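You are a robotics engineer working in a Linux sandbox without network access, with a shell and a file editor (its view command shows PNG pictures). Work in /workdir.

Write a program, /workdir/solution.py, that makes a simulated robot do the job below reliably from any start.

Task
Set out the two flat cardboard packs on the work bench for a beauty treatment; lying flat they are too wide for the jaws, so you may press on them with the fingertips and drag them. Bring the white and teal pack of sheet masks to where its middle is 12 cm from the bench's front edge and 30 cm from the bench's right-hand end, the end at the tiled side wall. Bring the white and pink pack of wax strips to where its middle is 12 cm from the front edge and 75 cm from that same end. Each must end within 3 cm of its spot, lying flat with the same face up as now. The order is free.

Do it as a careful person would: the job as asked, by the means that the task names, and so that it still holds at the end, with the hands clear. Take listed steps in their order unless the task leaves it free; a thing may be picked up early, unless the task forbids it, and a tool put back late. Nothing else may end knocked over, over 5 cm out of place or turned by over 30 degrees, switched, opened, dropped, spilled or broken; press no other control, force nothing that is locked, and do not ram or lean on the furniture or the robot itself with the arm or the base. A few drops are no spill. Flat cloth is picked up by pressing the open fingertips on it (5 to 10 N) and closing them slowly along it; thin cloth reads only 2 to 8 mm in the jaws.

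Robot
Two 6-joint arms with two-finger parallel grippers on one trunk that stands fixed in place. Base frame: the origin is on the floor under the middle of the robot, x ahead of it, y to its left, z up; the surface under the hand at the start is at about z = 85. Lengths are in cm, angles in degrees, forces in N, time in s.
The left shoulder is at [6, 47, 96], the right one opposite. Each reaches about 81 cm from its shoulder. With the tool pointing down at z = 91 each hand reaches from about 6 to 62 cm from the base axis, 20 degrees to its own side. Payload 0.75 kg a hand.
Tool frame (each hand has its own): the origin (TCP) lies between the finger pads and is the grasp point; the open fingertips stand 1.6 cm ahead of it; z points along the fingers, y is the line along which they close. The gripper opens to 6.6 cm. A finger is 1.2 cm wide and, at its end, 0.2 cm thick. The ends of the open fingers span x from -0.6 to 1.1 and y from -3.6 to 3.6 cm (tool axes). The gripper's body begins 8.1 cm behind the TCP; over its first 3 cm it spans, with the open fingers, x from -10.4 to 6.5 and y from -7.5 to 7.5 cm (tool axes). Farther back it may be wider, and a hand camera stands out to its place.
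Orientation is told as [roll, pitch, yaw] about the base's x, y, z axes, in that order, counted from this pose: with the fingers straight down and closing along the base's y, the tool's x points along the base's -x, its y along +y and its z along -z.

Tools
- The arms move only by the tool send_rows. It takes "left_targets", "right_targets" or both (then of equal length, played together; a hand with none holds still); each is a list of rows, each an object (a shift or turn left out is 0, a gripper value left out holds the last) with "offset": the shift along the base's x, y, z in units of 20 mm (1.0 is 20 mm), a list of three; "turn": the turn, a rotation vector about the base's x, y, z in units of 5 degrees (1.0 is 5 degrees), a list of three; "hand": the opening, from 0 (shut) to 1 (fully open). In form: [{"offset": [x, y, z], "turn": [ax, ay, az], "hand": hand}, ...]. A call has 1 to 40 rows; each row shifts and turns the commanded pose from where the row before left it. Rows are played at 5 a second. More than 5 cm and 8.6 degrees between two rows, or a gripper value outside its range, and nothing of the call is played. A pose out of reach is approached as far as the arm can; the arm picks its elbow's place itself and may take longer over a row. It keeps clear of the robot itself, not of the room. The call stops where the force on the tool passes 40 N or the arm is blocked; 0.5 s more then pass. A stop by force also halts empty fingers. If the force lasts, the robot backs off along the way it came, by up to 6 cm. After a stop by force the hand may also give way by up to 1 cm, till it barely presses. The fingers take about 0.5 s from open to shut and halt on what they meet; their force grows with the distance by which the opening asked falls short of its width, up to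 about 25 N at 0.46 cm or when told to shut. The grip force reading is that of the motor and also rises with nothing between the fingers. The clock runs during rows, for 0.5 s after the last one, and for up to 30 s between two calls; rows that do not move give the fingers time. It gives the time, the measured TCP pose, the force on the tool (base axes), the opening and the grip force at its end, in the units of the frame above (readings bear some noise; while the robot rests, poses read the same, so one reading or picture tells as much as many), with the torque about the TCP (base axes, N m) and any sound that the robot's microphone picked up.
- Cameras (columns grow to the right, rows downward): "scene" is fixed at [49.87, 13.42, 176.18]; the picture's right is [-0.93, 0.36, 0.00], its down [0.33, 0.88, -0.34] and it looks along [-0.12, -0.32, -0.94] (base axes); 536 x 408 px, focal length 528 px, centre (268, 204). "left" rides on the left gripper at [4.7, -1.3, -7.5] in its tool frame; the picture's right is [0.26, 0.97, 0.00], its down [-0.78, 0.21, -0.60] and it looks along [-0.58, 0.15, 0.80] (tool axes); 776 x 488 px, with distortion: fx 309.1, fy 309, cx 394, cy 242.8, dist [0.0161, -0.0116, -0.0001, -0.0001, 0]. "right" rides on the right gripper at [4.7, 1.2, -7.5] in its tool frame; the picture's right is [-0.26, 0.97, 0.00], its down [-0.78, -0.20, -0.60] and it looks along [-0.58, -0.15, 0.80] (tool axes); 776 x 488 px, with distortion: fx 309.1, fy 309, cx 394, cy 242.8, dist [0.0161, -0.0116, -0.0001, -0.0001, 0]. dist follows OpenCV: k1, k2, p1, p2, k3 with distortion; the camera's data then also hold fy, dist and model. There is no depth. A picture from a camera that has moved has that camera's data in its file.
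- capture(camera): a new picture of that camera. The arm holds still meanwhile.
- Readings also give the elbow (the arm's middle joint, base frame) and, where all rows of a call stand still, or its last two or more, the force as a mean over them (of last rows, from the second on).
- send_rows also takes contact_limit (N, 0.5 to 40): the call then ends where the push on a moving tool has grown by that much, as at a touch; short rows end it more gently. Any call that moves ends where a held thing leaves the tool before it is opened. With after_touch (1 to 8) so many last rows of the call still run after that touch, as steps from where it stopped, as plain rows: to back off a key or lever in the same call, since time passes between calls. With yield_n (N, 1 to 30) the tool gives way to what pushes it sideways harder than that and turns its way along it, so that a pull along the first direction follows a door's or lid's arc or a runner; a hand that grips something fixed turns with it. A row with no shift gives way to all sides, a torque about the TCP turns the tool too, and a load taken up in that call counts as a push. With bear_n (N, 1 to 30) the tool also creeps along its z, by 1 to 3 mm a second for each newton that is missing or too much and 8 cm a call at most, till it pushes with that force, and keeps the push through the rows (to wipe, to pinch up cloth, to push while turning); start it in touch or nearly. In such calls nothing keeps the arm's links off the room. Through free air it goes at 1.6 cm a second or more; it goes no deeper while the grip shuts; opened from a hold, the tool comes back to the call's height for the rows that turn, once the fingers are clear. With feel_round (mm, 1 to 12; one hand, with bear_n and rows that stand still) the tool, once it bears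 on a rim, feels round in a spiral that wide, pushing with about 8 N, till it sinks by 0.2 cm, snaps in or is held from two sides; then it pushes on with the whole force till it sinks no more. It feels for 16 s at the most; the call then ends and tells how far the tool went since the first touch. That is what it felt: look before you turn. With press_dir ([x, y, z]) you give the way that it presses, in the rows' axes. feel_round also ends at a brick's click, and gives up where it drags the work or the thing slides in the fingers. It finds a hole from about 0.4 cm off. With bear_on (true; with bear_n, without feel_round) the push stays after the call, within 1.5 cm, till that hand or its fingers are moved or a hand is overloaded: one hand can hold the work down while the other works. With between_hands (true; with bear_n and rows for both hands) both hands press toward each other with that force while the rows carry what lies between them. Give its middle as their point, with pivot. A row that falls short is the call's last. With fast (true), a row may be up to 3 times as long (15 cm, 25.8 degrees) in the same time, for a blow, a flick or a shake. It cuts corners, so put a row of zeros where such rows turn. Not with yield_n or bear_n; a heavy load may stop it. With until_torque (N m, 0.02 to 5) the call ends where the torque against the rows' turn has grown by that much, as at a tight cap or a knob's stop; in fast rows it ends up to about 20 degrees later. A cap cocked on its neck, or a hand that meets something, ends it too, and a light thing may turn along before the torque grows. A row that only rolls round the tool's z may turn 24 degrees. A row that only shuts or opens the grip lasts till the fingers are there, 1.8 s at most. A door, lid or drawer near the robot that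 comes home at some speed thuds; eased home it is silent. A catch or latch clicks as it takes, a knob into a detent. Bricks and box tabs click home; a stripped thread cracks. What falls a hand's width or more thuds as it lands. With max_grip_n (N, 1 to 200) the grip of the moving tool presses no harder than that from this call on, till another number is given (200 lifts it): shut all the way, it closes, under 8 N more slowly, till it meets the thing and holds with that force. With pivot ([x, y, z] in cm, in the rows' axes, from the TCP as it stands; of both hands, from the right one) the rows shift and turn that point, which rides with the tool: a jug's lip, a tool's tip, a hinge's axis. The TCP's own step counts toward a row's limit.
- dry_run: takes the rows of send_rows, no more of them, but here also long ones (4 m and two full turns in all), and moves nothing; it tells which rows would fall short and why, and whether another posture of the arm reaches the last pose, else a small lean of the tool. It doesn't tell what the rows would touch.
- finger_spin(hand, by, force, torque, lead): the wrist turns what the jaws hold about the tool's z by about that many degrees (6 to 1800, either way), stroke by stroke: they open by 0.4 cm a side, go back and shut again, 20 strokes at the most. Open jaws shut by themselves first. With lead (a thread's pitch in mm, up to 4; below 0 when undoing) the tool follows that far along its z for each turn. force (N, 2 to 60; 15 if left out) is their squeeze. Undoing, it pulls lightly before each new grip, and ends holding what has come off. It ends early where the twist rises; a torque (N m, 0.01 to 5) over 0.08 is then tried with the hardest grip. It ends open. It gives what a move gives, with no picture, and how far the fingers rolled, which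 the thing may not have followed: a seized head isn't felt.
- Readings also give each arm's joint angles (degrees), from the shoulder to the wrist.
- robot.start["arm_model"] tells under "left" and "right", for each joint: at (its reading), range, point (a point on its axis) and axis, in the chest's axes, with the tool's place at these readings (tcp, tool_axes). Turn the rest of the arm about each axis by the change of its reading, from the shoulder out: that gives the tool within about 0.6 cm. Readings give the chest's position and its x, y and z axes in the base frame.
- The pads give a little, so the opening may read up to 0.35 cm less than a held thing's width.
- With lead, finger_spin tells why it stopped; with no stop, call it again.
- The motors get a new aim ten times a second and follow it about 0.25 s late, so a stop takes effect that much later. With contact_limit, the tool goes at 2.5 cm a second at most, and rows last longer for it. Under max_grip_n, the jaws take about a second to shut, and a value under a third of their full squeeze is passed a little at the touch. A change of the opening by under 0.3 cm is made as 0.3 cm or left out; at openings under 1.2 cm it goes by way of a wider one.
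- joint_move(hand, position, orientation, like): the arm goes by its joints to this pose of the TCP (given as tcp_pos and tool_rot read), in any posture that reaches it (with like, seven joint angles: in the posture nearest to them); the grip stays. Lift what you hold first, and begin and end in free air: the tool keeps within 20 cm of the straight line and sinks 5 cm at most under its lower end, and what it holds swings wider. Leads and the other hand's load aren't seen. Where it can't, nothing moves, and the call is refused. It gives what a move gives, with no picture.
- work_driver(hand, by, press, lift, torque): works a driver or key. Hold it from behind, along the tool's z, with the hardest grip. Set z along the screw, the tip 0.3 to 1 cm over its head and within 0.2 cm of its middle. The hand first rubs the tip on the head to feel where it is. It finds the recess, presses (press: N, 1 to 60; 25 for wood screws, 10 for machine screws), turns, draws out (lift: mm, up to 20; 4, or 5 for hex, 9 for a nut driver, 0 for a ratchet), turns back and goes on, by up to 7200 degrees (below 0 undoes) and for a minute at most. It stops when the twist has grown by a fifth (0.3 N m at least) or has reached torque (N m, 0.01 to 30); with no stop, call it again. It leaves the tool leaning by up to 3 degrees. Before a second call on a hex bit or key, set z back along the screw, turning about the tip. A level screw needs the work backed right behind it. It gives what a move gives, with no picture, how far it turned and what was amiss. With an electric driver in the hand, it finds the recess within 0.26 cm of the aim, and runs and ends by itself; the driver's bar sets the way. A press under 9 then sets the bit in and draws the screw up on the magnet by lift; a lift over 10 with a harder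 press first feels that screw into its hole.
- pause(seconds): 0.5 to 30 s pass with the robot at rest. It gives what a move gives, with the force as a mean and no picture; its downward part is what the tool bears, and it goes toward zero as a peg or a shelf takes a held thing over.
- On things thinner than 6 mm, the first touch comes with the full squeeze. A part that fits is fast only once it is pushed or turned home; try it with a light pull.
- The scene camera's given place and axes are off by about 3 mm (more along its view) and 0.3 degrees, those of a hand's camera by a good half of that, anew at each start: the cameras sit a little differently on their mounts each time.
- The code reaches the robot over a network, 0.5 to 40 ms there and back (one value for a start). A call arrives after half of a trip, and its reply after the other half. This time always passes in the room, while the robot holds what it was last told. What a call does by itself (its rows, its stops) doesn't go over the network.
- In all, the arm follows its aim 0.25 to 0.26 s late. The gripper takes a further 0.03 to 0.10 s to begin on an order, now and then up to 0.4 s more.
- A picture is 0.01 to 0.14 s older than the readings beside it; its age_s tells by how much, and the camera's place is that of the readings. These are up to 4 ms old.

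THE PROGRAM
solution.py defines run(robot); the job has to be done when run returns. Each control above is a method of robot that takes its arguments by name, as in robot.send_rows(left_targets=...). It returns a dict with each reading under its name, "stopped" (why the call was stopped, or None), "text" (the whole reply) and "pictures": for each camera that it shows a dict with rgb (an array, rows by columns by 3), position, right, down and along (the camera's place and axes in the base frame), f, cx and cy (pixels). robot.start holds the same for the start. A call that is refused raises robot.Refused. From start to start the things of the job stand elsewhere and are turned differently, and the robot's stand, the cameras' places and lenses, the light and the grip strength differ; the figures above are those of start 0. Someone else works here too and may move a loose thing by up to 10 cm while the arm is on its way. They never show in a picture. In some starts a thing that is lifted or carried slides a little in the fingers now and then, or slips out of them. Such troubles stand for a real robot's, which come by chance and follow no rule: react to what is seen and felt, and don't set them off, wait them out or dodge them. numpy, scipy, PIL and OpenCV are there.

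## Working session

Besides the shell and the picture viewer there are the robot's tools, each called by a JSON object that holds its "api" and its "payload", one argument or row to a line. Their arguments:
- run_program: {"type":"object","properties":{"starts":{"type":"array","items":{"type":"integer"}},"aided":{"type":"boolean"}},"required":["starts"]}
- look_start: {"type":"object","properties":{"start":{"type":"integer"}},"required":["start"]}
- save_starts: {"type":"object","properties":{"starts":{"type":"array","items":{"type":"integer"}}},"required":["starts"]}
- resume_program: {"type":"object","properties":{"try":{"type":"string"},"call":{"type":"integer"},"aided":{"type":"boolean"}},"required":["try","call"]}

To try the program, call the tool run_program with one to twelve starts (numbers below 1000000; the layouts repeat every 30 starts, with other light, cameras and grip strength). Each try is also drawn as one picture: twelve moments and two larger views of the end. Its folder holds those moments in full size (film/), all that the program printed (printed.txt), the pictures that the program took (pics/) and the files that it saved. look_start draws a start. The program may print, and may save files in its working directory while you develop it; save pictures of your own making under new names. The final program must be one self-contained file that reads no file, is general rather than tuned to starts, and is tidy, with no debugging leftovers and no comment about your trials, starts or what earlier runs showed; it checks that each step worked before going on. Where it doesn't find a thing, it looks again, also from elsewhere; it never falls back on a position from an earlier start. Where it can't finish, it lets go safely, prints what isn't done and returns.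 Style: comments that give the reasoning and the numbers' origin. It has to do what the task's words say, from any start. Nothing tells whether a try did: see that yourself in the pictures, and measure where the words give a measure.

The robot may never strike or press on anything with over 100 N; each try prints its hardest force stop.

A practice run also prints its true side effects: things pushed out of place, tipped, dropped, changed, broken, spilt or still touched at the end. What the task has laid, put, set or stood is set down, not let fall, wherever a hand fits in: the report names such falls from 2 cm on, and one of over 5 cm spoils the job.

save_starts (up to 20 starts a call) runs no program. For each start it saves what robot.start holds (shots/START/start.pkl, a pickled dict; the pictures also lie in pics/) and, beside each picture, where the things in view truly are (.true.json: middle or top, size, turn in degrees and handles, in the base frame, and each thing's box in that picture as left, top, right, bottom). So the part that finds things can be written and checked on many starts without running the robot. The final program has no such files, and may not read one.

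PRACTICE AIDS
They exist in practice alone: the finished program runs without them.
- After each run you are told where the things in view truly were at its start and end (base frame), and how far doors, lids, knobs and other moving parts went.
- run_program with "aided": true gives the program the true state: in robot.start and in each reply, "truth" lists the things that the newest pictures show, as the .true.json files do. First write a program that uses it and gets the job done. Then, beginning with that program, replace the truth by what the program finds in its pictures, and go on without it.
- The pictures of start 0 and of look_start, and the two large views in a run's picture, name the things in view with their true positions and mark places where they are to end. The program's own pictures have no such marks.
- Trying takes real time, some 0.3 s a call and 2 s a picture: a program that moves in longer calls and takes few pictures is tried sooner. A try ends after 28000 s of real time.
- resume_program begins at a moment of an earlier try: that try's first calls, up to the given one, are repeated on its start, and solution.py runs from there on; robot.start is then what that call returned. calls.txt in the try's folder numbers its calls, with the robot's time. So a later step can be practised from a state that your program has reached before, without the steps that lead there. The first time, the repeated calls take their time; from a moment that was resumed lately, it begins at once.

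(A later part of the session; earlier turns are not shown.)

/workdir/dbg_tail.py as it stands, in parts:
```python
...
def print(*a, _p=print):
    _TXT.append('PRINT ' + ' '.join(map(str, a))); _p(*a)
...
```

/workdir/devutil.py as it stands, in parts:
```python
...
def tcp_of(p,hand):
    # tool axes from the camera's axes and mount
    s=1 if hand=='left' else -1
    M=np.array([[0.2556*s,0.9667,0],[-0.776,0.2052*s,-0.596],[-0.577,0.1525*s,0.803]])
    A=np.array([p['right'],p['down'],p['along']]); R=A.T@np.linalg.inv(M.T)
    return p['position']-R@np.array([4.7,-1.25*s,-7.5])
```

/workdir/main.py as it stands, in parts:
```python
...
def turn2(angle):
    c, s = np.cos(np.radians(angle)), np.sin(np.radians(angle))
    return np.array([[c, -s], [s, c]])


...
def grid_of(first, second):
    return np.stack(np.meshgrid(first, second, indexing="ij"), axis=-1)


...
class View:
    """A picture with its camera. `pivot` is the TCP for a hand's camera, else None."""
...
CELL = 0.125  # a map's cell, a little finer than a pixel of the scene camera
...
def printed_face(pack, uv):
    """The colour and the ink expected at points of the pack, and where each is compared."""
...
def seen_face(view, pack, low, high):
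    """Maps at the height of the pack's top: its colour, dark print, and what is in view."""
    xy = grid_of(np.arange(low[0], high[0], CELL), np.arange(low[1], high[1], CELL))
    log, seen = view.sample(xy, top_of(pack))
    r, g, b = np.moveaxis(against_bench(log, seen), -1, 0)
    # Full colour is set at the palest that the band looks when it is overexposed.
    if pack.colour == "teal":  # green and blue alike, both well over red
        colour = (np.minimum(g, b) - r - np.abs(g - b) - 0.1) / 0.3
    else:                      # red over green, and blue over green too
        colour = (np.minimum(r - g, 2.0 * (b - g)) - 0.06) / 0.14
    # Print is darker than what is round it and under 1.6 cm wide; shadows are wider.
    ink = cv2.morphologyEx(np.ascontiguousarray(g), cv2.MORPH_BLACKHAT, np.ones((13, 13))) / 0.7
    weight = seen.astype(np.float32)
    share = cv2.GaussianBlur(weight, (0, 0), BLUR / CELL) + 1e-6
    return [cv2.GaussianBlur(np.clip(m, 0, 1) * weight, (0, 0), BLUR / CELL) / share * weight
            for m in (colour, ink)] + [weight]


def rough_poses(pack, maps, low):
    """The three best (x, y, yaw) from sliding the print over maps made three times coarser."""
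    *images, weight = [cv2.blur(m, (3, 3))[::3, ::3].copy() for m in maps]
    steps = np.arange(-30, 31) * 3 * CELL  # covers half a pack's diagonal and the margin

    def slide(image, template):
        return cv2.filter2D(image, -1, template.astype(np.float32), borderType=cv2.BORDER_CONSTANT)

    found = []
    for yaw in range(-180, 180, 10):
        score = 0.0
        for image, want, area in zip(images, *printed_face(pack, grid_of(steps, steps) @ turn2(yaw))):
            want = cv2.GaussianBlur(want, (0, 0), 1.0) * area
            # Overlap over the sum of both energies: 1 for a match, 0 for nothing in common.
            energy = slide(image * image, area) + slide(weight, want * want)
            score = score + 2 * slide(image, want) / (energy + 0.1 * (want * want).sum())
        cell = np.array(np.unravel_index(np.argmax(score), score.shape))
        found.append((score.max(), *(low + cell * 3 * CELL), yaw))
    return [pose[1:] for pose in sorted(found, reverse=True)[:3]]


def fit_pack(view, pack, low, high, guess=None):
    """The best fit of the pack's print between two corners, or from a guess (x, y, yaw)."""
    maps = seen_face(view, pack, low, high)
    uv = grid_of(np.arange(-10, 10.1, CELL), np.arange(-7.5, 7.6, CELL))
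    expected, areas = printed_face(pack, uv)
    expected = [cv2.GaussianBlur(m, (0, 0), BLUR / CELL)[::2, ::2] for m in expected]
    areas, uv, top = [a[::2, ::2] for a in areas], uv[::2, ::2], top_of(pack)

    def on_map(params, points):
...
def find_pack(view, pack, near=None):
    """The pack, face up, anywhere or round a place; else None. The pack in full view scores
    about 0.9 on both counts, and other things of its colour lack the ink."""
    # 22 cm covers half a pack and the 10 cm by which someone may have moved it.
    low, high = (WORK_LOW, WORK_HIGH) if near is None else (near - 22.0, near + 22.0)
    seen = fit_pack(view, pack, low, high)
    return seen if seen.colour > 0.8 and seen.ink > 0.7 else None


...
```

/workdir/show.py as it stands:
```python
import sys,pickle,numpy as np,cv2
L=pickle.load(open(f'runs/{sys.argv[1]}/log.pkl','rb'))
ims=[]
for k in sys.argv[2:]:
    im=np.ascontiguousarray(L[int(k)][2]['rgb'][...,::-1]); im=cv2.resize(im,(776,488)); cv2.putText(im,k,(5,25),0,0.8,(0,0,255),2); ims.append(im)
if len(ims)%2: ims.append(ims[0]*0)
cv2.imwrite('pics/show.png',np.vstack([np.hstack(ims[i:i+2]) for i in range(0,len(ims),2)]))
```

View /workdir/pics/show.png

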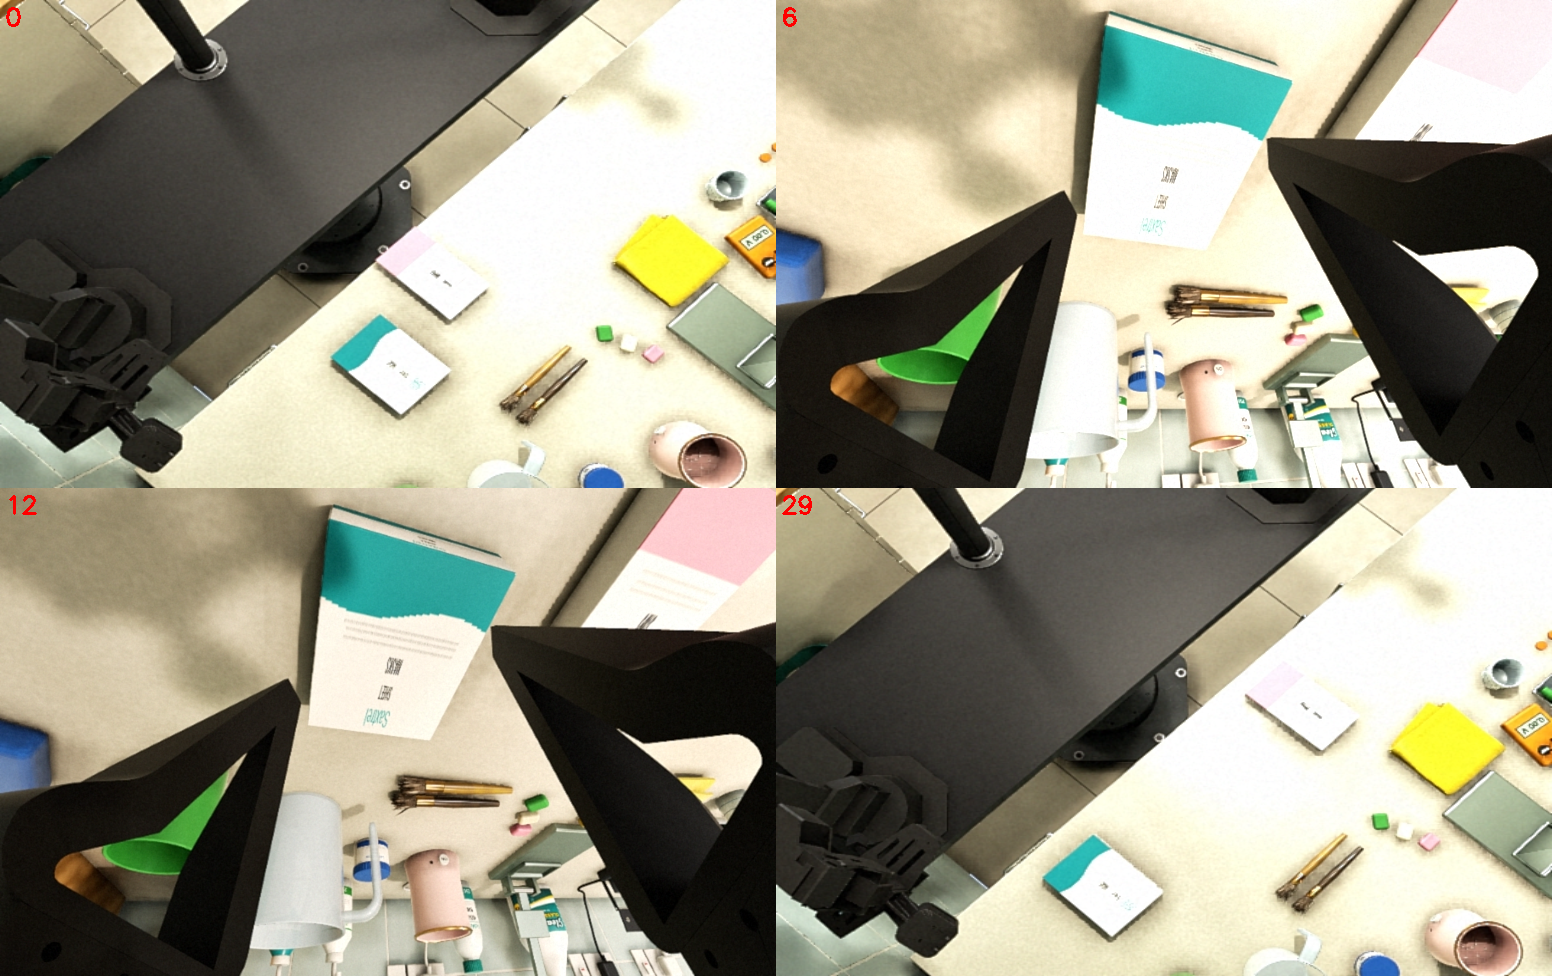

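```bash
cd /workdir && cp main.py main_v2.py && python3 - <<'E'
s=open('main.py').read()
def rep(a,b):
    global s
    assert s.count(a)==1,(s.count(a),a)
    s=s.replace(a,b)
a=s.index("def rough_poses("); b=s.index("def fit_pack(")
s=s[:a]+'''def rough_poses(pack, maps, low):
    """The best (x, y, yaw) of each quarter turn, from sliding the print over coarser maps."""
    *images, weight = [cv2.blur(m, (3, 3))[::3, ::3].copy() for m in maps]
    steps = np.arange(-30, 31) * 3 * CELL  # covers half a pack's diagonal and the margin

    def slide(image, template):
        return cv2.filter2D(image, -1, template.astype(np.float32), borderType=cv2.BORDER_CONSTANT)

    found = []
    for yaw in range(-130, 230, 10):
        score, uv = 0.0, grid_of(steps, steps) @ turn2(yaw)
        for image, want, area in zip(images, *printed_face(pack, uv)):
            want = cv2.GaussianBlur(want, (0, 0), 1.0) * area
            # A correlation, so a pale print matches too; it fades under a tenth of full strength.
            least = 0.01 * (want * want).sum()
            spread = (slide(image * image, area) + least) * (slide(weight, want * want) + 10 * least)
            score = score + slide(image, want) / np.sqrt(spread)
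        cell = np.array(np.unravel_index(np.argmax(score), score.shape))
        found.append((score.max(), *(low + cell * 3 * CELL), yaw))
    return [max(found[k:k + 9])[1:] for k in range(0, 36, 9)]


'''+s[b:]
rep("colour = (np.minimum(r - g, 2.0 * (b - g)) - 0.06) / 0.14","colour = (np.minimum(r - g, 2.0 * (b - g)) - 0.03) / 0.17")
open('main.py','w').write(s)
E
cat > t8.py <<'E'
import numpy as np, sys, glob, pickle, importlib, time
from multiprocessing import Pool
import devutil as D, cv2
cv2.setNumThreads(1)
M=importlib.import_module(sys.argv[1])
def one(d):
    L=pickle.load(open(d+'/log.pkl','rb')); t=open(d+'/txt.txt').read().split('\n'); R=[]; seen=set()
    for n,(ln,cam,p,T,_,_) in enumerate(L):
        nxt=t[ln+1] if 'fit_pack' in t[ln+1] else t[ln+2]
        if 'guess' in nxt: continue
        piv=None if cam=='scene' else D.tcp_of(p,cam)
        kind='scene' if cam=='scene' else ('park' if piv[2]>110 else 'look')
        for P,k in((M.MASKS,'she'),(M.STRIPS,'wax')):
            if kind=='look' and P.colour not in nxt: continue
            c=np.array(T[k]['centre'][:2]); key=(kind,k,tuple(np.round(c/3)))
            if key in seen: continue
            seen.add(key)
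            for gain in (1.0,1.25):
                q=dict(p); q['rgb']=np.clip(p['rgb']*gain,0,255); v=M.View(q,piv)
                lo,hi=(M.WORK_LOW,M.WORK_HIGH) if kind=='scene' else (c-22,c+22)
                s=M.fit_pack(v,P,lo,hi); e=np.linalg.norm(s.xy-c); dy=(s.yaw-T[k]['yaw']-90+180)%360-180
                R.append((d[5:],n,kind,P.colour,gain,s.colour,s.ink,e,dy,c[1]))
    return R
if __name__=='__main__':
    t0=time.time()
    with Pool(2) as P: R=sum(P.map(one,sorted(sum((glob.glob(f'runs/{a}*') for a in sys.argv[2:]),[])),1),[])
    pickle.dump(R,open(f't8_{sys.argv[1]}.pkl','wb'))
    for kind in('scene','park','look'):
      for gain in (1.0,1.25):
        S=[r for r in R if r[2]==kind and r[4]==gain]; ok=lambda r:r[7]<(6 if kind=='park' else 2) and abs(r[8])<12
        good=sorted(r[5]+r[6] for r in S if ok(r)); bad=[r for r in S if not ok(r)]
        print(kind,gain,len(S),'good lowest',np.round(good[:8],2),'| wrong',len(bad),'highest',np.round(sorted(r[5]+r[6] for r in bad)[-4:],2))
        print('     ',[(r[0],r[1],r[3]) for r in bad if not(kind=='park' and r[9]>-2)])
    print(time.time()-t0)
E
python3 t8.py main 008 012
```

```text
scene 1.0 85 good lowest [1.6  1.71 1.72 1.73 1.83 1.86 1.86 1.86] | wrong 0 highest []
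      []
scene 1.25 85 good lowest [1.22 1.42 1.43 1.51 1.6  1.64 1.66 1.67] | wrong 6 highest [0.76 0.77 0.9  0.92]
      [('012_start18', 14, 'pink'), ('012_start18', 21, 'pink'), ('012_start222', 0, 'pink'), ('012_start222', 29, 'pink'), ('012_start39', 0, 'pink'), ('012_start39', 17, 'pink')]
park 1.0 85 good lowest [1.25 1.4  1.65 1.73 1.74 1.77 1.81 1.82] | wrong 22 highest [0.84 0.84 1.27 1.89]
      [('008_start4', 1, 'pink'), ('012_start5', 1, 'teal')]
park 1.25 85 good lowest [1.1  1.4  1.41 1.47 1.54 1.56 1.58 1.58] | wrong 27 highest [1.2  1.23 1.27 1.84]
      [('008_start17', 1, 'teal'), ('008_start24', 1, 'teal'), ('008_start4', 1, 'pink'), ('012_start222', 3, 'teal'), ('012_start222', 3, 'pink'), ('012_start28', 12, 'teal'), ('012_start5', 1, 'teal')]
look 1.0 54 good lowest [1.44 1.64 1.75 1.89 1.89 1.89 1.89 1.9 ] | wrong 0 highest []
      []
look 1.25 54 good lowest [1.15 1.21 1.29 1.4  1.46 1.55 1.62 1.69] | wrong 0 highest []
      []
175.57932567596436
```

```bash
cd /workdir && python3 - <<'E'
import pickle,numpy as np
R=pickle.load(open('t8_main.pkl','rb'))
for r in R:
    ok=r[7]<(6 if r[2]=='park' else 2) and abs(r[8])<12
    if r[4]==1.0 and ((not ok and r[5]+r[6]>1.0) or (ok and r[5]+r[6]<1.7)): print(ok,r[:4],np.round(r[5:],2))
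E
head -30 runs/012_start5/txt.txt | cut -c1-200; python3 show.py 012_start5 0 1 2 3
```

```text
True ('008_start17', 1, 'park', 'teal') [  0.98   0.27   2.36   1.12 -25.4 ]
True ('008_start17', 4, 'look', 'teal') [  0.75   0.89   0.39  -0.63 -27.8 ]
True ('008_start24', 1, 'park', 'teal') [  0.96   0.45   2.69  -1.83 -28.9 ]
False ('008_start4', 1, 'park', 'pink') [ 0.98  0.91  7.3   4.58 -2.9 ]
True ('012_start222', 29, 'scene', 'pink') [ 0.8   0.8   0.03  3.07 13.1 ]
True ('012_start28', 1, 'park', 'teal') [  0.99   0.66   1.06   1.22 -27.5 ]
True ('012_start28', 4, 'look', 'teal') [  0.56   0.88   0.36   0.12 -31.4 ]
False ('012_start5', 1, 'park', 'teal') [   0.72    0.55    7.56 -111.43  -23.8 ]
5.8 left move [-11.1  38.6  16.6] -> [24.28, 42.99, 120.54] [-0.7, -6.5, 0.1] F [1.4, -2.6, -8.6] elb 88.4 None
9.7 right move [ -5.3 -23.1   8.2] -> [24.24, -42.89, 119.97] [0.2, -6.2, -0.2] F [3.3, 2.6, -3.1] elb 89.9 None
  cap#0 scene [('she', [53.6, -23.8], -90.0), ('wax', [41.3, 2.7], -90.0)]
    fit_pack teal scene search -> [ 53.7 -23.7] 1 0.99 0.90
    fit_pack pink scene search -> [41.3  2.9] 1 0.99 0.91
    front_edge [[33.9, 31.5], [33.8, -41.5]]
  cap#1 right [('she', [53.6, -23.8], -90.0), ('wax', [41.3, 2.7], -90.0)]
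    fit_pack teal hand search -> [ 43.6 -23.7] -179 0.96 0.22
    fit_pack pink hand search -> [ 46.3 -18.6] -149 0.00 0.81
    front_edge [[34.5, -3.9], [36.1, -60.6]]
    correct_pose False
    fit_pack teal hand search -> [ 43.6 -23.7] -179 0.96 0.22
    fit_pack pink hand search -> [ 46.3 -18.6] -149 0.00 0.81
    correct_pose False
15.8 right move [-0.2  7.9  2. ] -> [23.58, -35.29, 122.39] [0.4, -1.4, 0.2] F [-5.1, -4.9, -13.3] elb 77.5 None
  cap#2 right [('she', [53.6, -23.8], -90.0), ('wax', [41.3, 2.7], -90.0)]
    fit_pack teal hand search -> [ 32.2 -17.9] -119 0.00 0.72
    fit_pack pink hand search -> [40.2  3.6] 2 0.99 0.91
    front_edge [[34.7, -5.2], [35.8, -58.1]]
    correct_pose True
    bench_corner [33.8, -62.2]
    BENCH [ 33.8 -62.2] spots [ 45.8 -32.3] [45.9 12.7]
19.5 right move [ 0.4 -7.7 -2.4] -> [24.48, -42.8, 119.95] [-0.2, -5.7, 0.0] F [7.5, 3.8, 10.8] elb 89.4 None
STROKE teal right grip [0. 0.] route [[53.7, -23.7], [45.8, -32.3]] cost 1.0
24.5 right move [ 23.6  16.7 -19.7] -> [47.52, -26.41, 99.98] [0.4, -10.4, 23.3] F [-12.3, -7.2, -1.7] elb 83.8 None
  cap#3 right [('she', [53.6, -23.8], -90.0), ('wax', [41.3, 2.7], -90.0)]
    fit_pack teal hand search -> [ 53.6 -22.9] 2 0.99 0.93
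27.8 right move [ 6.8  3.9 -6.7] -> [54.27, -22.46, 93.16] [0.0, -10.3, 23.6] F [-18.6, -10.1, -3.8] elb 67.9 None
  cap#4 right [('she', [58.5, -28.7], -88.0), ('wax', [41.3, 2.7], -90.0)]
    fit_pack teal hand guess [ 53.6 -22.9   2.1] -> [ 57.4 -22.3] 18 0.60 0.34
```

View /workdir/pics/show.png

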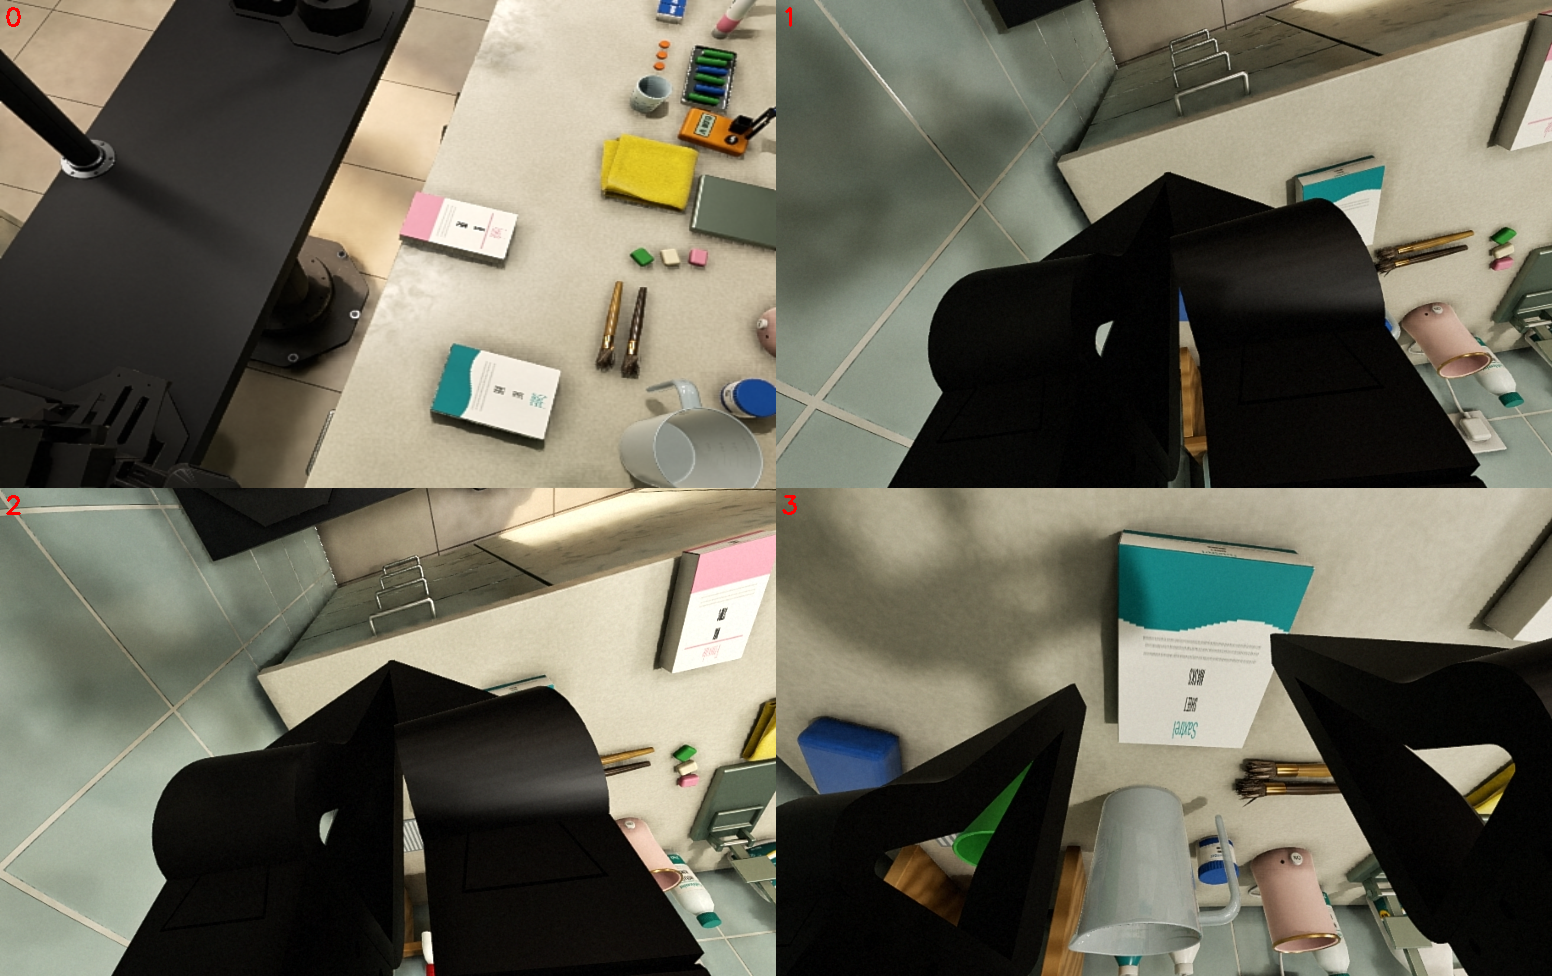

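```bash
cd /workdir && python3 - <<'E'
s=open('main.py').read()
def rep(a,b):
    global s
    assert s.count(a)==1,(s.count(a),a)
    s=s.replace(a,b)
rep('''    """The pack, face up, anywhere or round a place; else None. The pack in full view scores
    about 0.9 on both counts, and other things of its colour lack the ink."""''','''    """The pack, face up, anywhere or round a place; else None. Each of the two matches gives
    1 at most, so colour alone or print alone can't come near the 1.5 asked of their sum."""''')
rep("return seen if seen.colour > 0.8 and seen.ink > 0.7 else None","return seen if seen.colour + seen.ink > 1.5 else None")
open('main.py','w').write(s)
E
cat main.py dbg_tail.py > solution.py; python3 -c "import solution"
```

```text
(no output)
```

{"api": "run_program", "payload": {
  "starts": [222,301,303,306,311,313,315,316,319,321,323,325],
  "aided": true
}}

```text
start 222: the program ran to its end; ended at 88 s after 53 calls; force stops 0; side effects: none; picture: runs/013_start222/film.png
truly, at the start (base frame, cm): sheet masks box middle [43.7, -21.5, 86.7], turned -90.0 degrees; work bench front top [42.8, 35.0, 85.0], turned -90.0 degrees; wax strips box middle [36.8, -4.8, 86.5], turned -90.0 degrees; rinsing cup middle [63.0, -38.0, 90.0], turned -90.0 degrees; make-up brush middle [61.8, -7.6, 85.8], turned -174.0 degrees; measuring jug middle [71.0, -25.0, 92.2], turned 110.0 degrees; make-up brush middle [65.3, -7.6, 85.8], turned -174.0 degrees; soap end middle [64.0, 5.6, 85.7], turned -40.0 degrees; top far right bench drawer middle [47.5, -38.5, 69.2], slid to 0.0 (shut 0.0, open 38.0); yellow glass cloth middle [62.0, 22.8, 86.1], its own corners [[56.1, 29.6, 85.3], [55.6, 28.6, 85.8], [54.1, 27.8, 86.0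], [56.3, 29.6, 86.8]], 29% lying open
truly, at the end (base frame, cm): sheet masks box middle [40.8, -34.4, 86.7], turned -91.0 degrees; work bench front top [42.8, 35.0, 85.0], turned -90.0 degrees; wax strips box middle [40.3, 10.3, 86.5], turned -89.0 degrees
truly, parts that move: top far right bench drawer slides from 0 (shut) to 380 (open) mm: 0 at the start, 0 to 0 on the way, 0 at the end; make-up brush cleaner start button slides from 0 (shut) to 4 (open) mm: -0 at the start, -0 to -0 on the way, -0 at the end; second far right bench drawer slides from 0 (shut) to 380 (open) mm: 0 at the start, 0 to 0 on the way, 0 at the end; battery tester test button slides from 0 (shut) to 4 (open) mm: -0 at the start, -0 to -0 on the way, -0 at the end
A step failed: the sheet masks are no longer in front of the hand.
Done: the sheet masks lie 12.1 cm from the front edge and 30.6 cm from the right-hand end.
Done: the wax strips lie 11.6 cm from the front edge and 74.9 cm from the right-hand end.

start 301: the program ran to its end; ended at 71 s after 44 calls; force stops 0; side effects: none; picture: runs/013_start301/film.png
truly, at the start (base frame, cm): sheet masks box middle [45.3, -18.0, 86.7], turned -90.0 degrees; wax strips box middle [47.9, -4.6, 86.5], turned -90.0 degrees; rinsing cup middle [68.0, -38.0, 90.0], turned -90.0 degrees
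truly, at the end (base frame, cm): sheet masks box middle [45.6, -32.3, 86.7], turned -93.0 degrees; wax strips box middle [45.3, 11.9, 86.5], turned -92.0 degrees
truly, parts that move: top far right bench drawer slides from 0 (shut) to 380 (open) mm: 0 at the start, 0 to 0 on the way, 0 at the end; make-up brush cleaner start button slides from 0 (shut) to 4 (open) mm: -0 at the start, -0 to -0 on the way, -0 at the end; second far right bench drawer slides from 0 (shut) to 380 (open) mm: 0 at the start, 0 to 0 on the way, 0 at the end; battery tester test button slides from 0 (shut) to 4 (open) mm: -0 at the start, -0 to -0 on the way, -0 at the end
Done: the sheet masks lie 11.7 cm from the front edge and 30.7 cm from the right-hand end.
Done: the wax strips lie 11.5 cm from the front edge and 74.9 cm from the right-hand end.

start 303: the program ran to its end; ended at 80 s after 50 calls; force stops 0; side effects: none; picture: runs/013_start303/film.png
truly, at the start (base frame, cm): sheet masks box middle [37.3, -17.9, 86.7], turned -90.0 degrees; work bench front top [42.8, 35.0, 85.0], turned -90.0 degrees; wax strips box middle [42.1, 0.2, 86.5], turned -90.0 degrees; make-up brush middle [61.8, -7.6, 85.8], turned -174.0 degrees; soap end middle [64.0, 5.6, 85.7], turned -40.0 degrees; make-up brush middle [65.3, -7.6, 85.8], turned -174.0 degrees; yellow glass cloth middle [62.0, 22.8, 86.1], its own corners [[56.1, 29.6, 85.3], [55.6, 28.5, 85.8], [54.1, 27.7, 86.0], [56.3, 29.6, 86.8]], 29% lying open; rinsing cup middle [63.0, -38.0, 90.0], turned -90.0 degrees; soap end middle [68.0, 6.8, 85.7], turned -65.0 degrees
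truly, at the end (base frame, cm): sheet masks box middle [40.5, -32.4, 86.7], turned -89.0 degrees; work bench front top [42.8, 35.0, 85.0], turned -90.0 degrees; wax strips box middle [40.2, 12.1, 86.5], turned -90.0 degrees
truly, parts that move: top far right bench drawer slides from 0 (shut) to 380 (open) mm: 0 at the start, 0 to 0 on the way, 0 at the end; make-up brush cleaner start button slides from 0 (shut) to 4 (open) mm: -0 at the start, -0 to -0 on the way, -0 at the end; second far right bench drawer slides from 0 (shut) to 380 (open) mm: 0 at the start, 0 to 0 on the way, 0 at the end
The sheet masks lie elsewhere now; aiming anew.
Done: the sheet masks lie 11.8 cm from the front edge and 30.6 cm from the right-hand end.
Done: the wax strips lie 11.4 cm from the front edge and 75.0 cm from the right-hand end.

start 306: the program ran to its end; ended at 100 s after 61 calls; force stops 0; side effects: none; picture: runs/013_start306/film.png
truly, at the start (base frame, cm): sheet masks box middle [37.8, -23.6, 86.7], turned -90.0 degrees; wax strips box middle [50.4, -7.1, 86.5], turned -90.0 degrees; rinsing cup middle [63.0, -38.0, 90.0], turned -90.0 degrees; soap end middle [64.0, 5.6, 85.7], turned -40.0 degrees; make-up brush middle [61.8, -7.6, 85.8], turned -174.0 degrees; yellow glass cloth middle [62.0, 22.8, 86.1], its own corners [[56.1, 29.6, 85.3], [55.6, 28.5, 85.8], [54.1, 27.7, 86.0], [56.3, 29.6, 86.8]], 29% lying open; measuring jug middle [71.0, -25.0, 92.2], turned 110.0 degrees; make-up brush middle [65.3, -7.6, 85.8], turned -174.0 degrees; soap end middle [68.0, 6.8, 85.7], turned -65.0 degrees
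truly, at the end (base frame, cm): sheet masks box middle [40.4, -32.7, 86.7], turned -90.0 degrees; wax strips box middle [40.5, 12.4, 86.5], turned -90.0 degrees
truly, parts that move: top far right bench drawer slides from 0 (shut) to 380 (open) mm: 0 at the start, 0 to 0 on the way, 0 at the end; second far right bench drawer slides from 0 (shut) to 380 (open) mm: 0 at the start, 0 to 0 on the way, 0 at the end; make-up brush cleaner start button slides from 0 (shut) to 4 (open) mm: -0 at the start, -0 to -0 on the way, -0 at the end
Done: the sheet masks lie 11.7 cm from the front edge and 30.1 cm from the right-hand end.
Done: the wax strips lie 11.7 cm from the front edge and 74.9 cm from the right-hand end.

start 311: the program ran to its end; ended at 69 s after 41 calls; force stops 0; side effects: none; picture: runs/013_start311/film.png
truly, at the start (base frame, cm): sheet masks box middle [48.6, -24.7, 86.7], turned -90.0 degrees; work bench front top [47.8, 35.0, 85.0], turned -90.0 degrees; wax strips box middle [53.4, 9.9, 86.5], turned -90.0 degrees; rinsing cup middle [68.0, -38.0, 90.0], turned -90.0 degrees; make-up brush middle [66.8, -7.6, 85.8], turned -174.0 degrees
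truly, at the end (base frame, cm): sheet masks box middle [45.5, -31.9, 86.7], turned -92.0 degrees; work bench front top [47.8, 35.0, 85.0], turned -90.0 degrees; wax strips box middle [45.6, 13.0, 86.5], turned -89.0 degrees
truly, parts that move: top far right bench drawer slides from 0 (shut) to 380 (open) mm: 0 at the start, 0 to 0 on the way, 0 at the end; second far right bench drawer slides from 0 (shut) to 380 (open) mm: 0 at the start, 0 to 0 on the way, 0 at the end; make-up brush cleaner start button slides from 0 (shut) to 4 (open) mm: -0 at the start, -0 to -0 on the way, -0 at the end; battery tester test button slides from 0 (shut) to 4 (open) mm: -0 at the start, -0 to -0 on the way, -0 at the end; battery tester contact flap turns from 0 (shut) to 100 (open) degrees: 100 at the start, 100 to 100 on the way, 100 at the end
Done: the sheet masks lie 11.8 cm from the front edge and 30.4 cm from the right-hand end.
Done: the wax strips lie 11.9 cm from the front edge and 75.6 cm from the right-hand end.

start 313: the program ran to its end; ended at 69 s after 41 calls; force stops 0; side effects: none; picture: runs/013_start313/film.png
truly, at the start (base frame, cm): sheet masks box middle [55.2, -29.1, 86.7], turned -90.0 degrees; work bench front top [47.8, 35.0, 85.0], turned -90.0 degrees; wax strips box middle [47.8, 3.0, 86.5], turned -90.0 degrees; make-up brush middle [66.8, -7.6, 85.8], turned -174.0 degrees; soap end middle [69.0, 5.6, 85.7], turned -40.0 degrees; make-up brush middle [70.3, -7.6, 85.8], turned -174.0 degrees; yellow glass cloth middle [67.0, 22.8, 86.1], its own corners [[61.1, 29.6, 85.3], [60.6, 28.5, 85.8], [59.1, 27.7, 86.0], [61.3, 29.6, 86.8]], 29% lying open; soap end middle [73.0, 6.8, 85.7], turned -65.0 degrees
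truly, at the end (base frame, cm): sheet masks box middle [45.8, -32.8, 86.7], turned -91.0 degrees; wax strips box middle [45.5, 12.0, 86.5], turned -90.0 degrees
truly, parts that move: top far right bench drawer slides from 0 (shut) to 380 (open) mm: 0 at the start, 0 to 0 on the way, 0 at the end; make-up brush cleaner start button slides from 0 (shut) to 4 (open) mm: -0 at the start, -0 to -0 on the way, -0 at the end; second far right bench drawer slides from 0 (shut) to 380 (open) mm: 0 at the start, 0 to 0 on the way, 0 at the end
Done: the sheet masks lie 11.9 cm from the front edge and 30.4 cm from the right-hand end.
Done: the wax strips lie 11.6 cm from the front edge and 75.1 cm from the right-hand end.

start 315: the program ran to its end; ended at 73 s after 45 calls; force stops 0; side effects: none; picture: runs/013_start315/film.png
truly, at the start (base frame, cm): sheet masks box middle [52.8, -12.4, 86.7], turned -90.0 degrees; work bench front top [47.8, 35.0, 85.0], turned -90.0 degrees; wax strips box middle [44.3, 2.7, 86.5], turned -90.0 degrees
truly, at the end (base frame, cm): sheet masks box middle [45.8, -32.5, 86.7], turned -93.0 degrees; work bench front top [47.8, 35.0, 85.0], turned -90.0 degrees; wax strips box middle [45.2, 12.2, 86.5], turned -91.0 degrees
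truly, parts that move: top far right bench drawer slides from 0 (shut) to 380 (open) mm: 0 at the start, 0 to 0 on the way, 0 at the end; make-up brush cleaner start button slides from 0 (shut) to 4 (open) mm: -0 at the start, -0 to -0 on the way, -0 at the end; second far right bench drawer slides from 0 (shut) to 380 (open) mm: 0 at the start, 0 to 0 on the way, 0 at the end
Done: the sheet masks lie 12.1 cm from the front edge and 30.5 cm from the right-hand end.
Done: the wax strips lie 11.6 cm from the front edge and 75.3 cm from the right-hand end.

start 316: the program ran to its end; ended at 76 s after 46 calls; force stops 0; side effects: none; picture: runs/013_start316/film.png
truly, at the start (base frame, cm): sheet masks box middle [39.7, -22.9, 86.7], turned -90.0 degrees; work bench front top [42.8, 35.0, 85.0], turned -90.0 degrees; wax strips box middle [44.6, 5.0, 86.5], turned -90.0 degrees; rinsing cup middle [63.0, -38.0, 90.0], turned -90.0 degrees; measuring jug middle [71.0, -25.0, 92.2], turned 110.0 degrees; make-up brush middle [61.8, -7.6, 85.8], turned -174.0 degrees; top far right bench drawer middle [47.5, -38.5, 69.2], slid to 0.0 (shut 0.0, open 38.0); make-up brush middle [65.3, -7.6, 85.8], turned -174.0 degrees; cleaning sponge middle [63.0, -54.0, 86.6]; soap end middle [64.0, 5.6, 85.7], turned -40.0 degrees; yellow glass cloth middle [62.0, 22.8, 86.1], its own corners [[56.1, 29.6, 85.3], [55.6, 28.6, 85.8], [54.1, 27.8, 86.0], [56.3, 29.6, 86.8]], 29% lying open
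truly, at the end (base frame, cm): sheet masks box middle [41.3, -33.7, 86.7], turned -91.0 degrees; work bench front top [42.8, 35.0, 85.0], turned -90.0 degrees; wax strips box middle [40.3, 11.5, 86.5], turned -90.0 degrees
truly, parts that move: top far right bench drawer slides from 0 (shut) to 380 (open) mm: 0 at the start, 0 to 0 on the way, 0 at the end; second far right bench drawer slides from 0 (shut) to 380 (open) mm: 0 at the start, 0 to 0 on the way, 0 at the end; battery tester test button slides from 0 (shut) to 4 (open) mm: -0 at the start, -0 to -0 on the way, -0 at the end; battery tester contact flap turns from 0 (shut) to 100 (open) degrees: 100 at the start, 100 to 100 on the way, 100 at the end; make-up brush cleaner start button slides from 0 (shut) to 4 (open) mm: -0 at the start, -0 to -0 on the way, -0 at the end
The sheet masks lie elsewhere now; aiming anew.
Done: the sheet masks lie 12.4 cm from the front edge and 29.9 cm from the right-hand end.
Done: the wax strips lie 11.5 cm from the front edge and 75.3 cm from the right-hand end.

start 319: the program ran to its end; ended at 100 s after 62 calls; force stops 0; side effects: none; picture: runs/013_start319/film.png
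truly, at the start (base frame, cm): sheet masks box middle [36.9, -20.9, 86.7], turned -90.0 degrees; work bench front top [42.8, 35.0, 85.0], turned -90.0 degrees; wax strips box middle [40.6, -2.8, 86.5], turned -90.0 degrees; make-up brush middle [61.8, -7.6, 85.8], turned -174.0 degrees; soap end middle [64.0, 5.6, 85.7], turned -40.0 degrees; make-up brush middle [65.3, -7.6, 85.8], turned -174.0 degrees; yellow glass cloth middle [62.0, 22.8, 86.1], its own corners [[56.1, 29.6, 85.3], [55.6, 28.5, 85.8], [54.1, 27.7, 86.0], [56.3, 29.6, 86.8]], 29% lying open; rinsing cup middle [63.0, -38.0, 90.0], turned -90.0 degrees; soap end middle [68.0, 6.8, 85.7], turned -65.0 degrees
truly, at the end (base frame, cm): sheet masks box middle [40.5, -32.9, 86.7], turned -90.0 degrees; work bench front top [42.8, 35.0, 85.0], turned -90.0 degrees; wax strips box middle [40.3, 12.2, 86.5], turned -90.0 degrees
truly, parts that move: top far right bench drawer slides from 0 (shut) to 380 (open) mm: 0 at the start, 0 to 0 on the way, 0 at the end; second far right bench drawer slides from 0 (shut) to 380 (open) mm: 0 at the start, 0 to 0 on the way, 0 at the end; make-up brush cleaner start button slides from 0 (shut) to 4 (open) mm: -0 at the start, -0 to -0 on the way, -0 at the end; battery tester test button slides from 0 (shut) to 4 (open) mm: -0 at the start, -0 to -0 on the way, -0 at the end
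The wax strips lie elsewhere now; aiming anew.
Done: the sheet masks lie 11.8 cm from the front edge and 30.0 cm from the right-hand end.
Done: the wax strips lie 11.7 cm from the front edge and 75.1 cm from the right-hand end.

start 321: the program ran to its end; ended at 70 s after 44 calls; force stops 0; side effects: none; picture: runs/013_start321/film.png
truly, at the start (base frame, cm): sheet masks box middle [49.8, -23.4, 86.7], turned -90.0 degrees; work bench front top [42.8, 35.0, 85.0], turned -90.0 degrees; wax strips box middle [50.0, -3.4, 86.5], turned -90.0 degrees; rinsing cup middle [63.0, -38.0, 90.0], turned -90.0 degrees; cleaning sponge middle [63.0, -54.0, 86.6]; soap end middle [64.0, 5.6, 85.7], turned -40.0 degrees; make-up brush middle [61.8, -7.6, 85.8], turned -174.0 degrees; measuring jug middle [71.0, -25.0, 92.2], turned 110.0 degrees; yellow glass cloth middle [62.0, 22.8, 86.1], its own corners [[56.1, 29.6, 85.3], [55.6, 28.5, 85.8], [54.1, 27.7, 86.0], [56.3, 29.6, 86.8]], 29% lying open; soap end middle [68.0, 6.8, 85.7], turned -65.0 degrees; make-up brush middle [65.3, -7.6, 85.8], turned -174.0 degrees; top far right bench drawer middle [47.5, -38.5, 69.2], slid to 0.0 (shut 0.0, open 38.0); soap end middle [72.0, 8.0, 85.7], turned -90.0 degrees; dosing cup middle [58.8, 39.0, 87.8], turned -90.0 degrees
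truly, at the end (base frame, cm): sheet masks box middle [40.6, -32.6, 86.7], turned -92.0 degrees; work bench front top [42.8, 35.0, 85.0], turned -90.0 degrees; wax strips box middle [40.4, 12.2, 86.5], turned -93.0 degrees
truly, parts that move: top far right bench drawer slides from 0 (shut) to 380 (open) mm: 0 at the start, 0 to 0 on the way, 0 at the end; make-up brush cleaner start button slides from 0 (shut) to 4 (open) mm: -0 at the start, -0 to -0 on the way, -0 at the end; battery tester test button slides from 0 (shut) to 4 (open) mm: -0 at the start, -0 to -0 on the way, -0 at the end
Done: the sheet masks lie 11.9 cm from the front edge and 30.3 cm from the right-hand end.
Done: the wax strips lie 11.7 cm from the front edge and 75.2 cm from the right-hand end.

start 323: the program ran to its end; ended at 79 s after 50 calls; force stops 0; side effects: none; picture: runs/013_start323/film.png
truly, at the start (base frame, cm): sheet masks box middle [49.2, -18.8, 86.7], turned -90.0 degrees; work bench front top [42.8, 35.0, 85.0], turned -90.0 degrees; wax strips box middle [48.1, 9.6, 86.5], turned -90.0 degrees; rinsing cup middle [63.0, -38.0, 90.0], turned -90.0 degrees; top far right bench drawer middle [47.5, -38.5, 69.2], slid to 0.0 (shut 0.0, open 38.0); measuring jug middle [71.0, -25.0, 92.2], turned 110.0 degrees; cleaning sponge middle [63.0, -54.0, 86.6]; make-up brush middle [61.8, -7.6, 85.8], turned -174.0 degrees; soap end middle [64.0, 5.6, 85.7], turned -40.0 degrees; make-up brush middle [65.3, -7.6, 85.8], turned -174.0 degrees; yellow glass cloth middle [62.0, 22.8, 86.1], its own corners [[56.1, 29.6, 85.3], [55.6, 28.5, 85.8], [54.1, 27.7, 86.0], [56.3, 29.6, 86.8]], 29% lying open; soap end middle [68.0, 6.8, 85.7], turned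 -65.0 degrees
truly, at the end (base frame, cm): sheet masks box middle [41.1, -33.5, 86.7], turned -90.0 degrees; work bench front top [42.8, 35.0, 85.0], turned -90.0 degrees; wax strips box middle [40.8, 12.2, 86.5], turned -90.0 degrees
truly, parts that move: top far right bench drawer slides from 0 (shut) to 380 (open) mm: 0 at the start, 0 to 0 on the way, 0 at the end; make-up brush cleaner start button slides from 0 (shut) to 4 (open) mm: -0 at the start, -0 to -0 on the way, -0 at the end; second far right bench drawer slides from 0 (shut) to 380 (open) mm: 0 at the start, 0 to 0 on the way, 0 at the end; battery tester test button slides from 0 (shut) to 4 (open) mm: -0 at the start, -0 to -0 on the way, -0 at the end; battery tester contact flap turns from 0 (shut) to 100 (open) degrees: 100 at the start, 100 to 100 on the way, 100 at the end
The sheet masks lie elsewhere now; aiming anew.
Done: the sheet masks lie 12.4 cm from the front edge and 29.6 cm from the right-hand end.
Done: the wax strips lie 12.0 cm from the front edge and 75.3 cm from the right-hand end.

start 325: the program ran to its end; ended at 73 s after 46 calls; force stops 0; side effects: none; picture: runs/013_start325/film.png
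truly, at the start (base frame, cm): sheet masks box middle [49.2, -16.4, 86.7], turned -90.0 degrees; work bench front top [42.8, 35.0, 85.0], turned -90.0 degrees; wax strips box middle [45.1, -1.9, 86.5], turned -90.0 degrees; soap end middle [64.0, 5.6, 85.7], turned -40.0 degrees; make-up brush middle [61.8, -7.6, 85.8], turned -174.0 degrees; yellow glass cloth middle [62.0, 22.8, 86.1], its own corners [[56.1, 29.6, 85.3], [55.6, 28.5, 85.8], [54.1, 27.7, 86.0], [56.3, 29.6, 86.8]], 29% lying open; soap end middle [68.0, 6.8, 85.7], turned -65.0 degrees; rinsing cup middle [63.0, -38.0, 90.0], turned -90.0 degrees; make-up brush middle [65.3, -7.6, 85.8], turned -174.0 degrees; soap end middle [72.0, 8.0, 85.7], turned -90.0 degrees; measuring jug middle [71.0, -25.0, 92.2], turned 110.0 degrees; dosing cup middle [58.8, 39.0, 87.8], turned -90.0 degrees; top far right bench drawer middle [47.5, -38.5, 69.2], slid to 0.0 (shut 0.0, open 38.0)
truly, at the end (base frame, cm): sheet masks box middle [41.1, -32.5, 86.7], turned -92.0 degrees; work bench front top [42.8, 35.0, 85.0], turned -90.0 degrees; wax strips box middle [40.4, 12.1, 86.5], turned -90.0 degrees
truly, parts that move: top far right bench drawer slides from 0 (shut) to 380 (open) mm: 0 at the start, 0 to 0 on the way, 0 at the end; make-up brush cleaner start button slides from 0 (shut) to 4 (open) mm: -0 at the start, -0 to -0 on the way, -0 at the end; second far right bench drawer slides from 0 (shut) to 380 (open) mm: 0 at the start, 0 to 0 on the way, 0 at the end; battery tester test button slides from 0 (shut) to 4 (open) mm: -0 at the start, -0 to -0 on the way, -0 at the end; battery tester contact flap turns from 0 (shut) to 100 (open) degrees: 100 at the start, 100 to 100 on the way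, 100 at the end
Done: the sheet masks lie 12.3 cm from the front edge and 30.7 cm from the right-hand end.
Done: the wax strips lie 11.6 cm from the front edge and 75.3 cm from the right-hand end.
```

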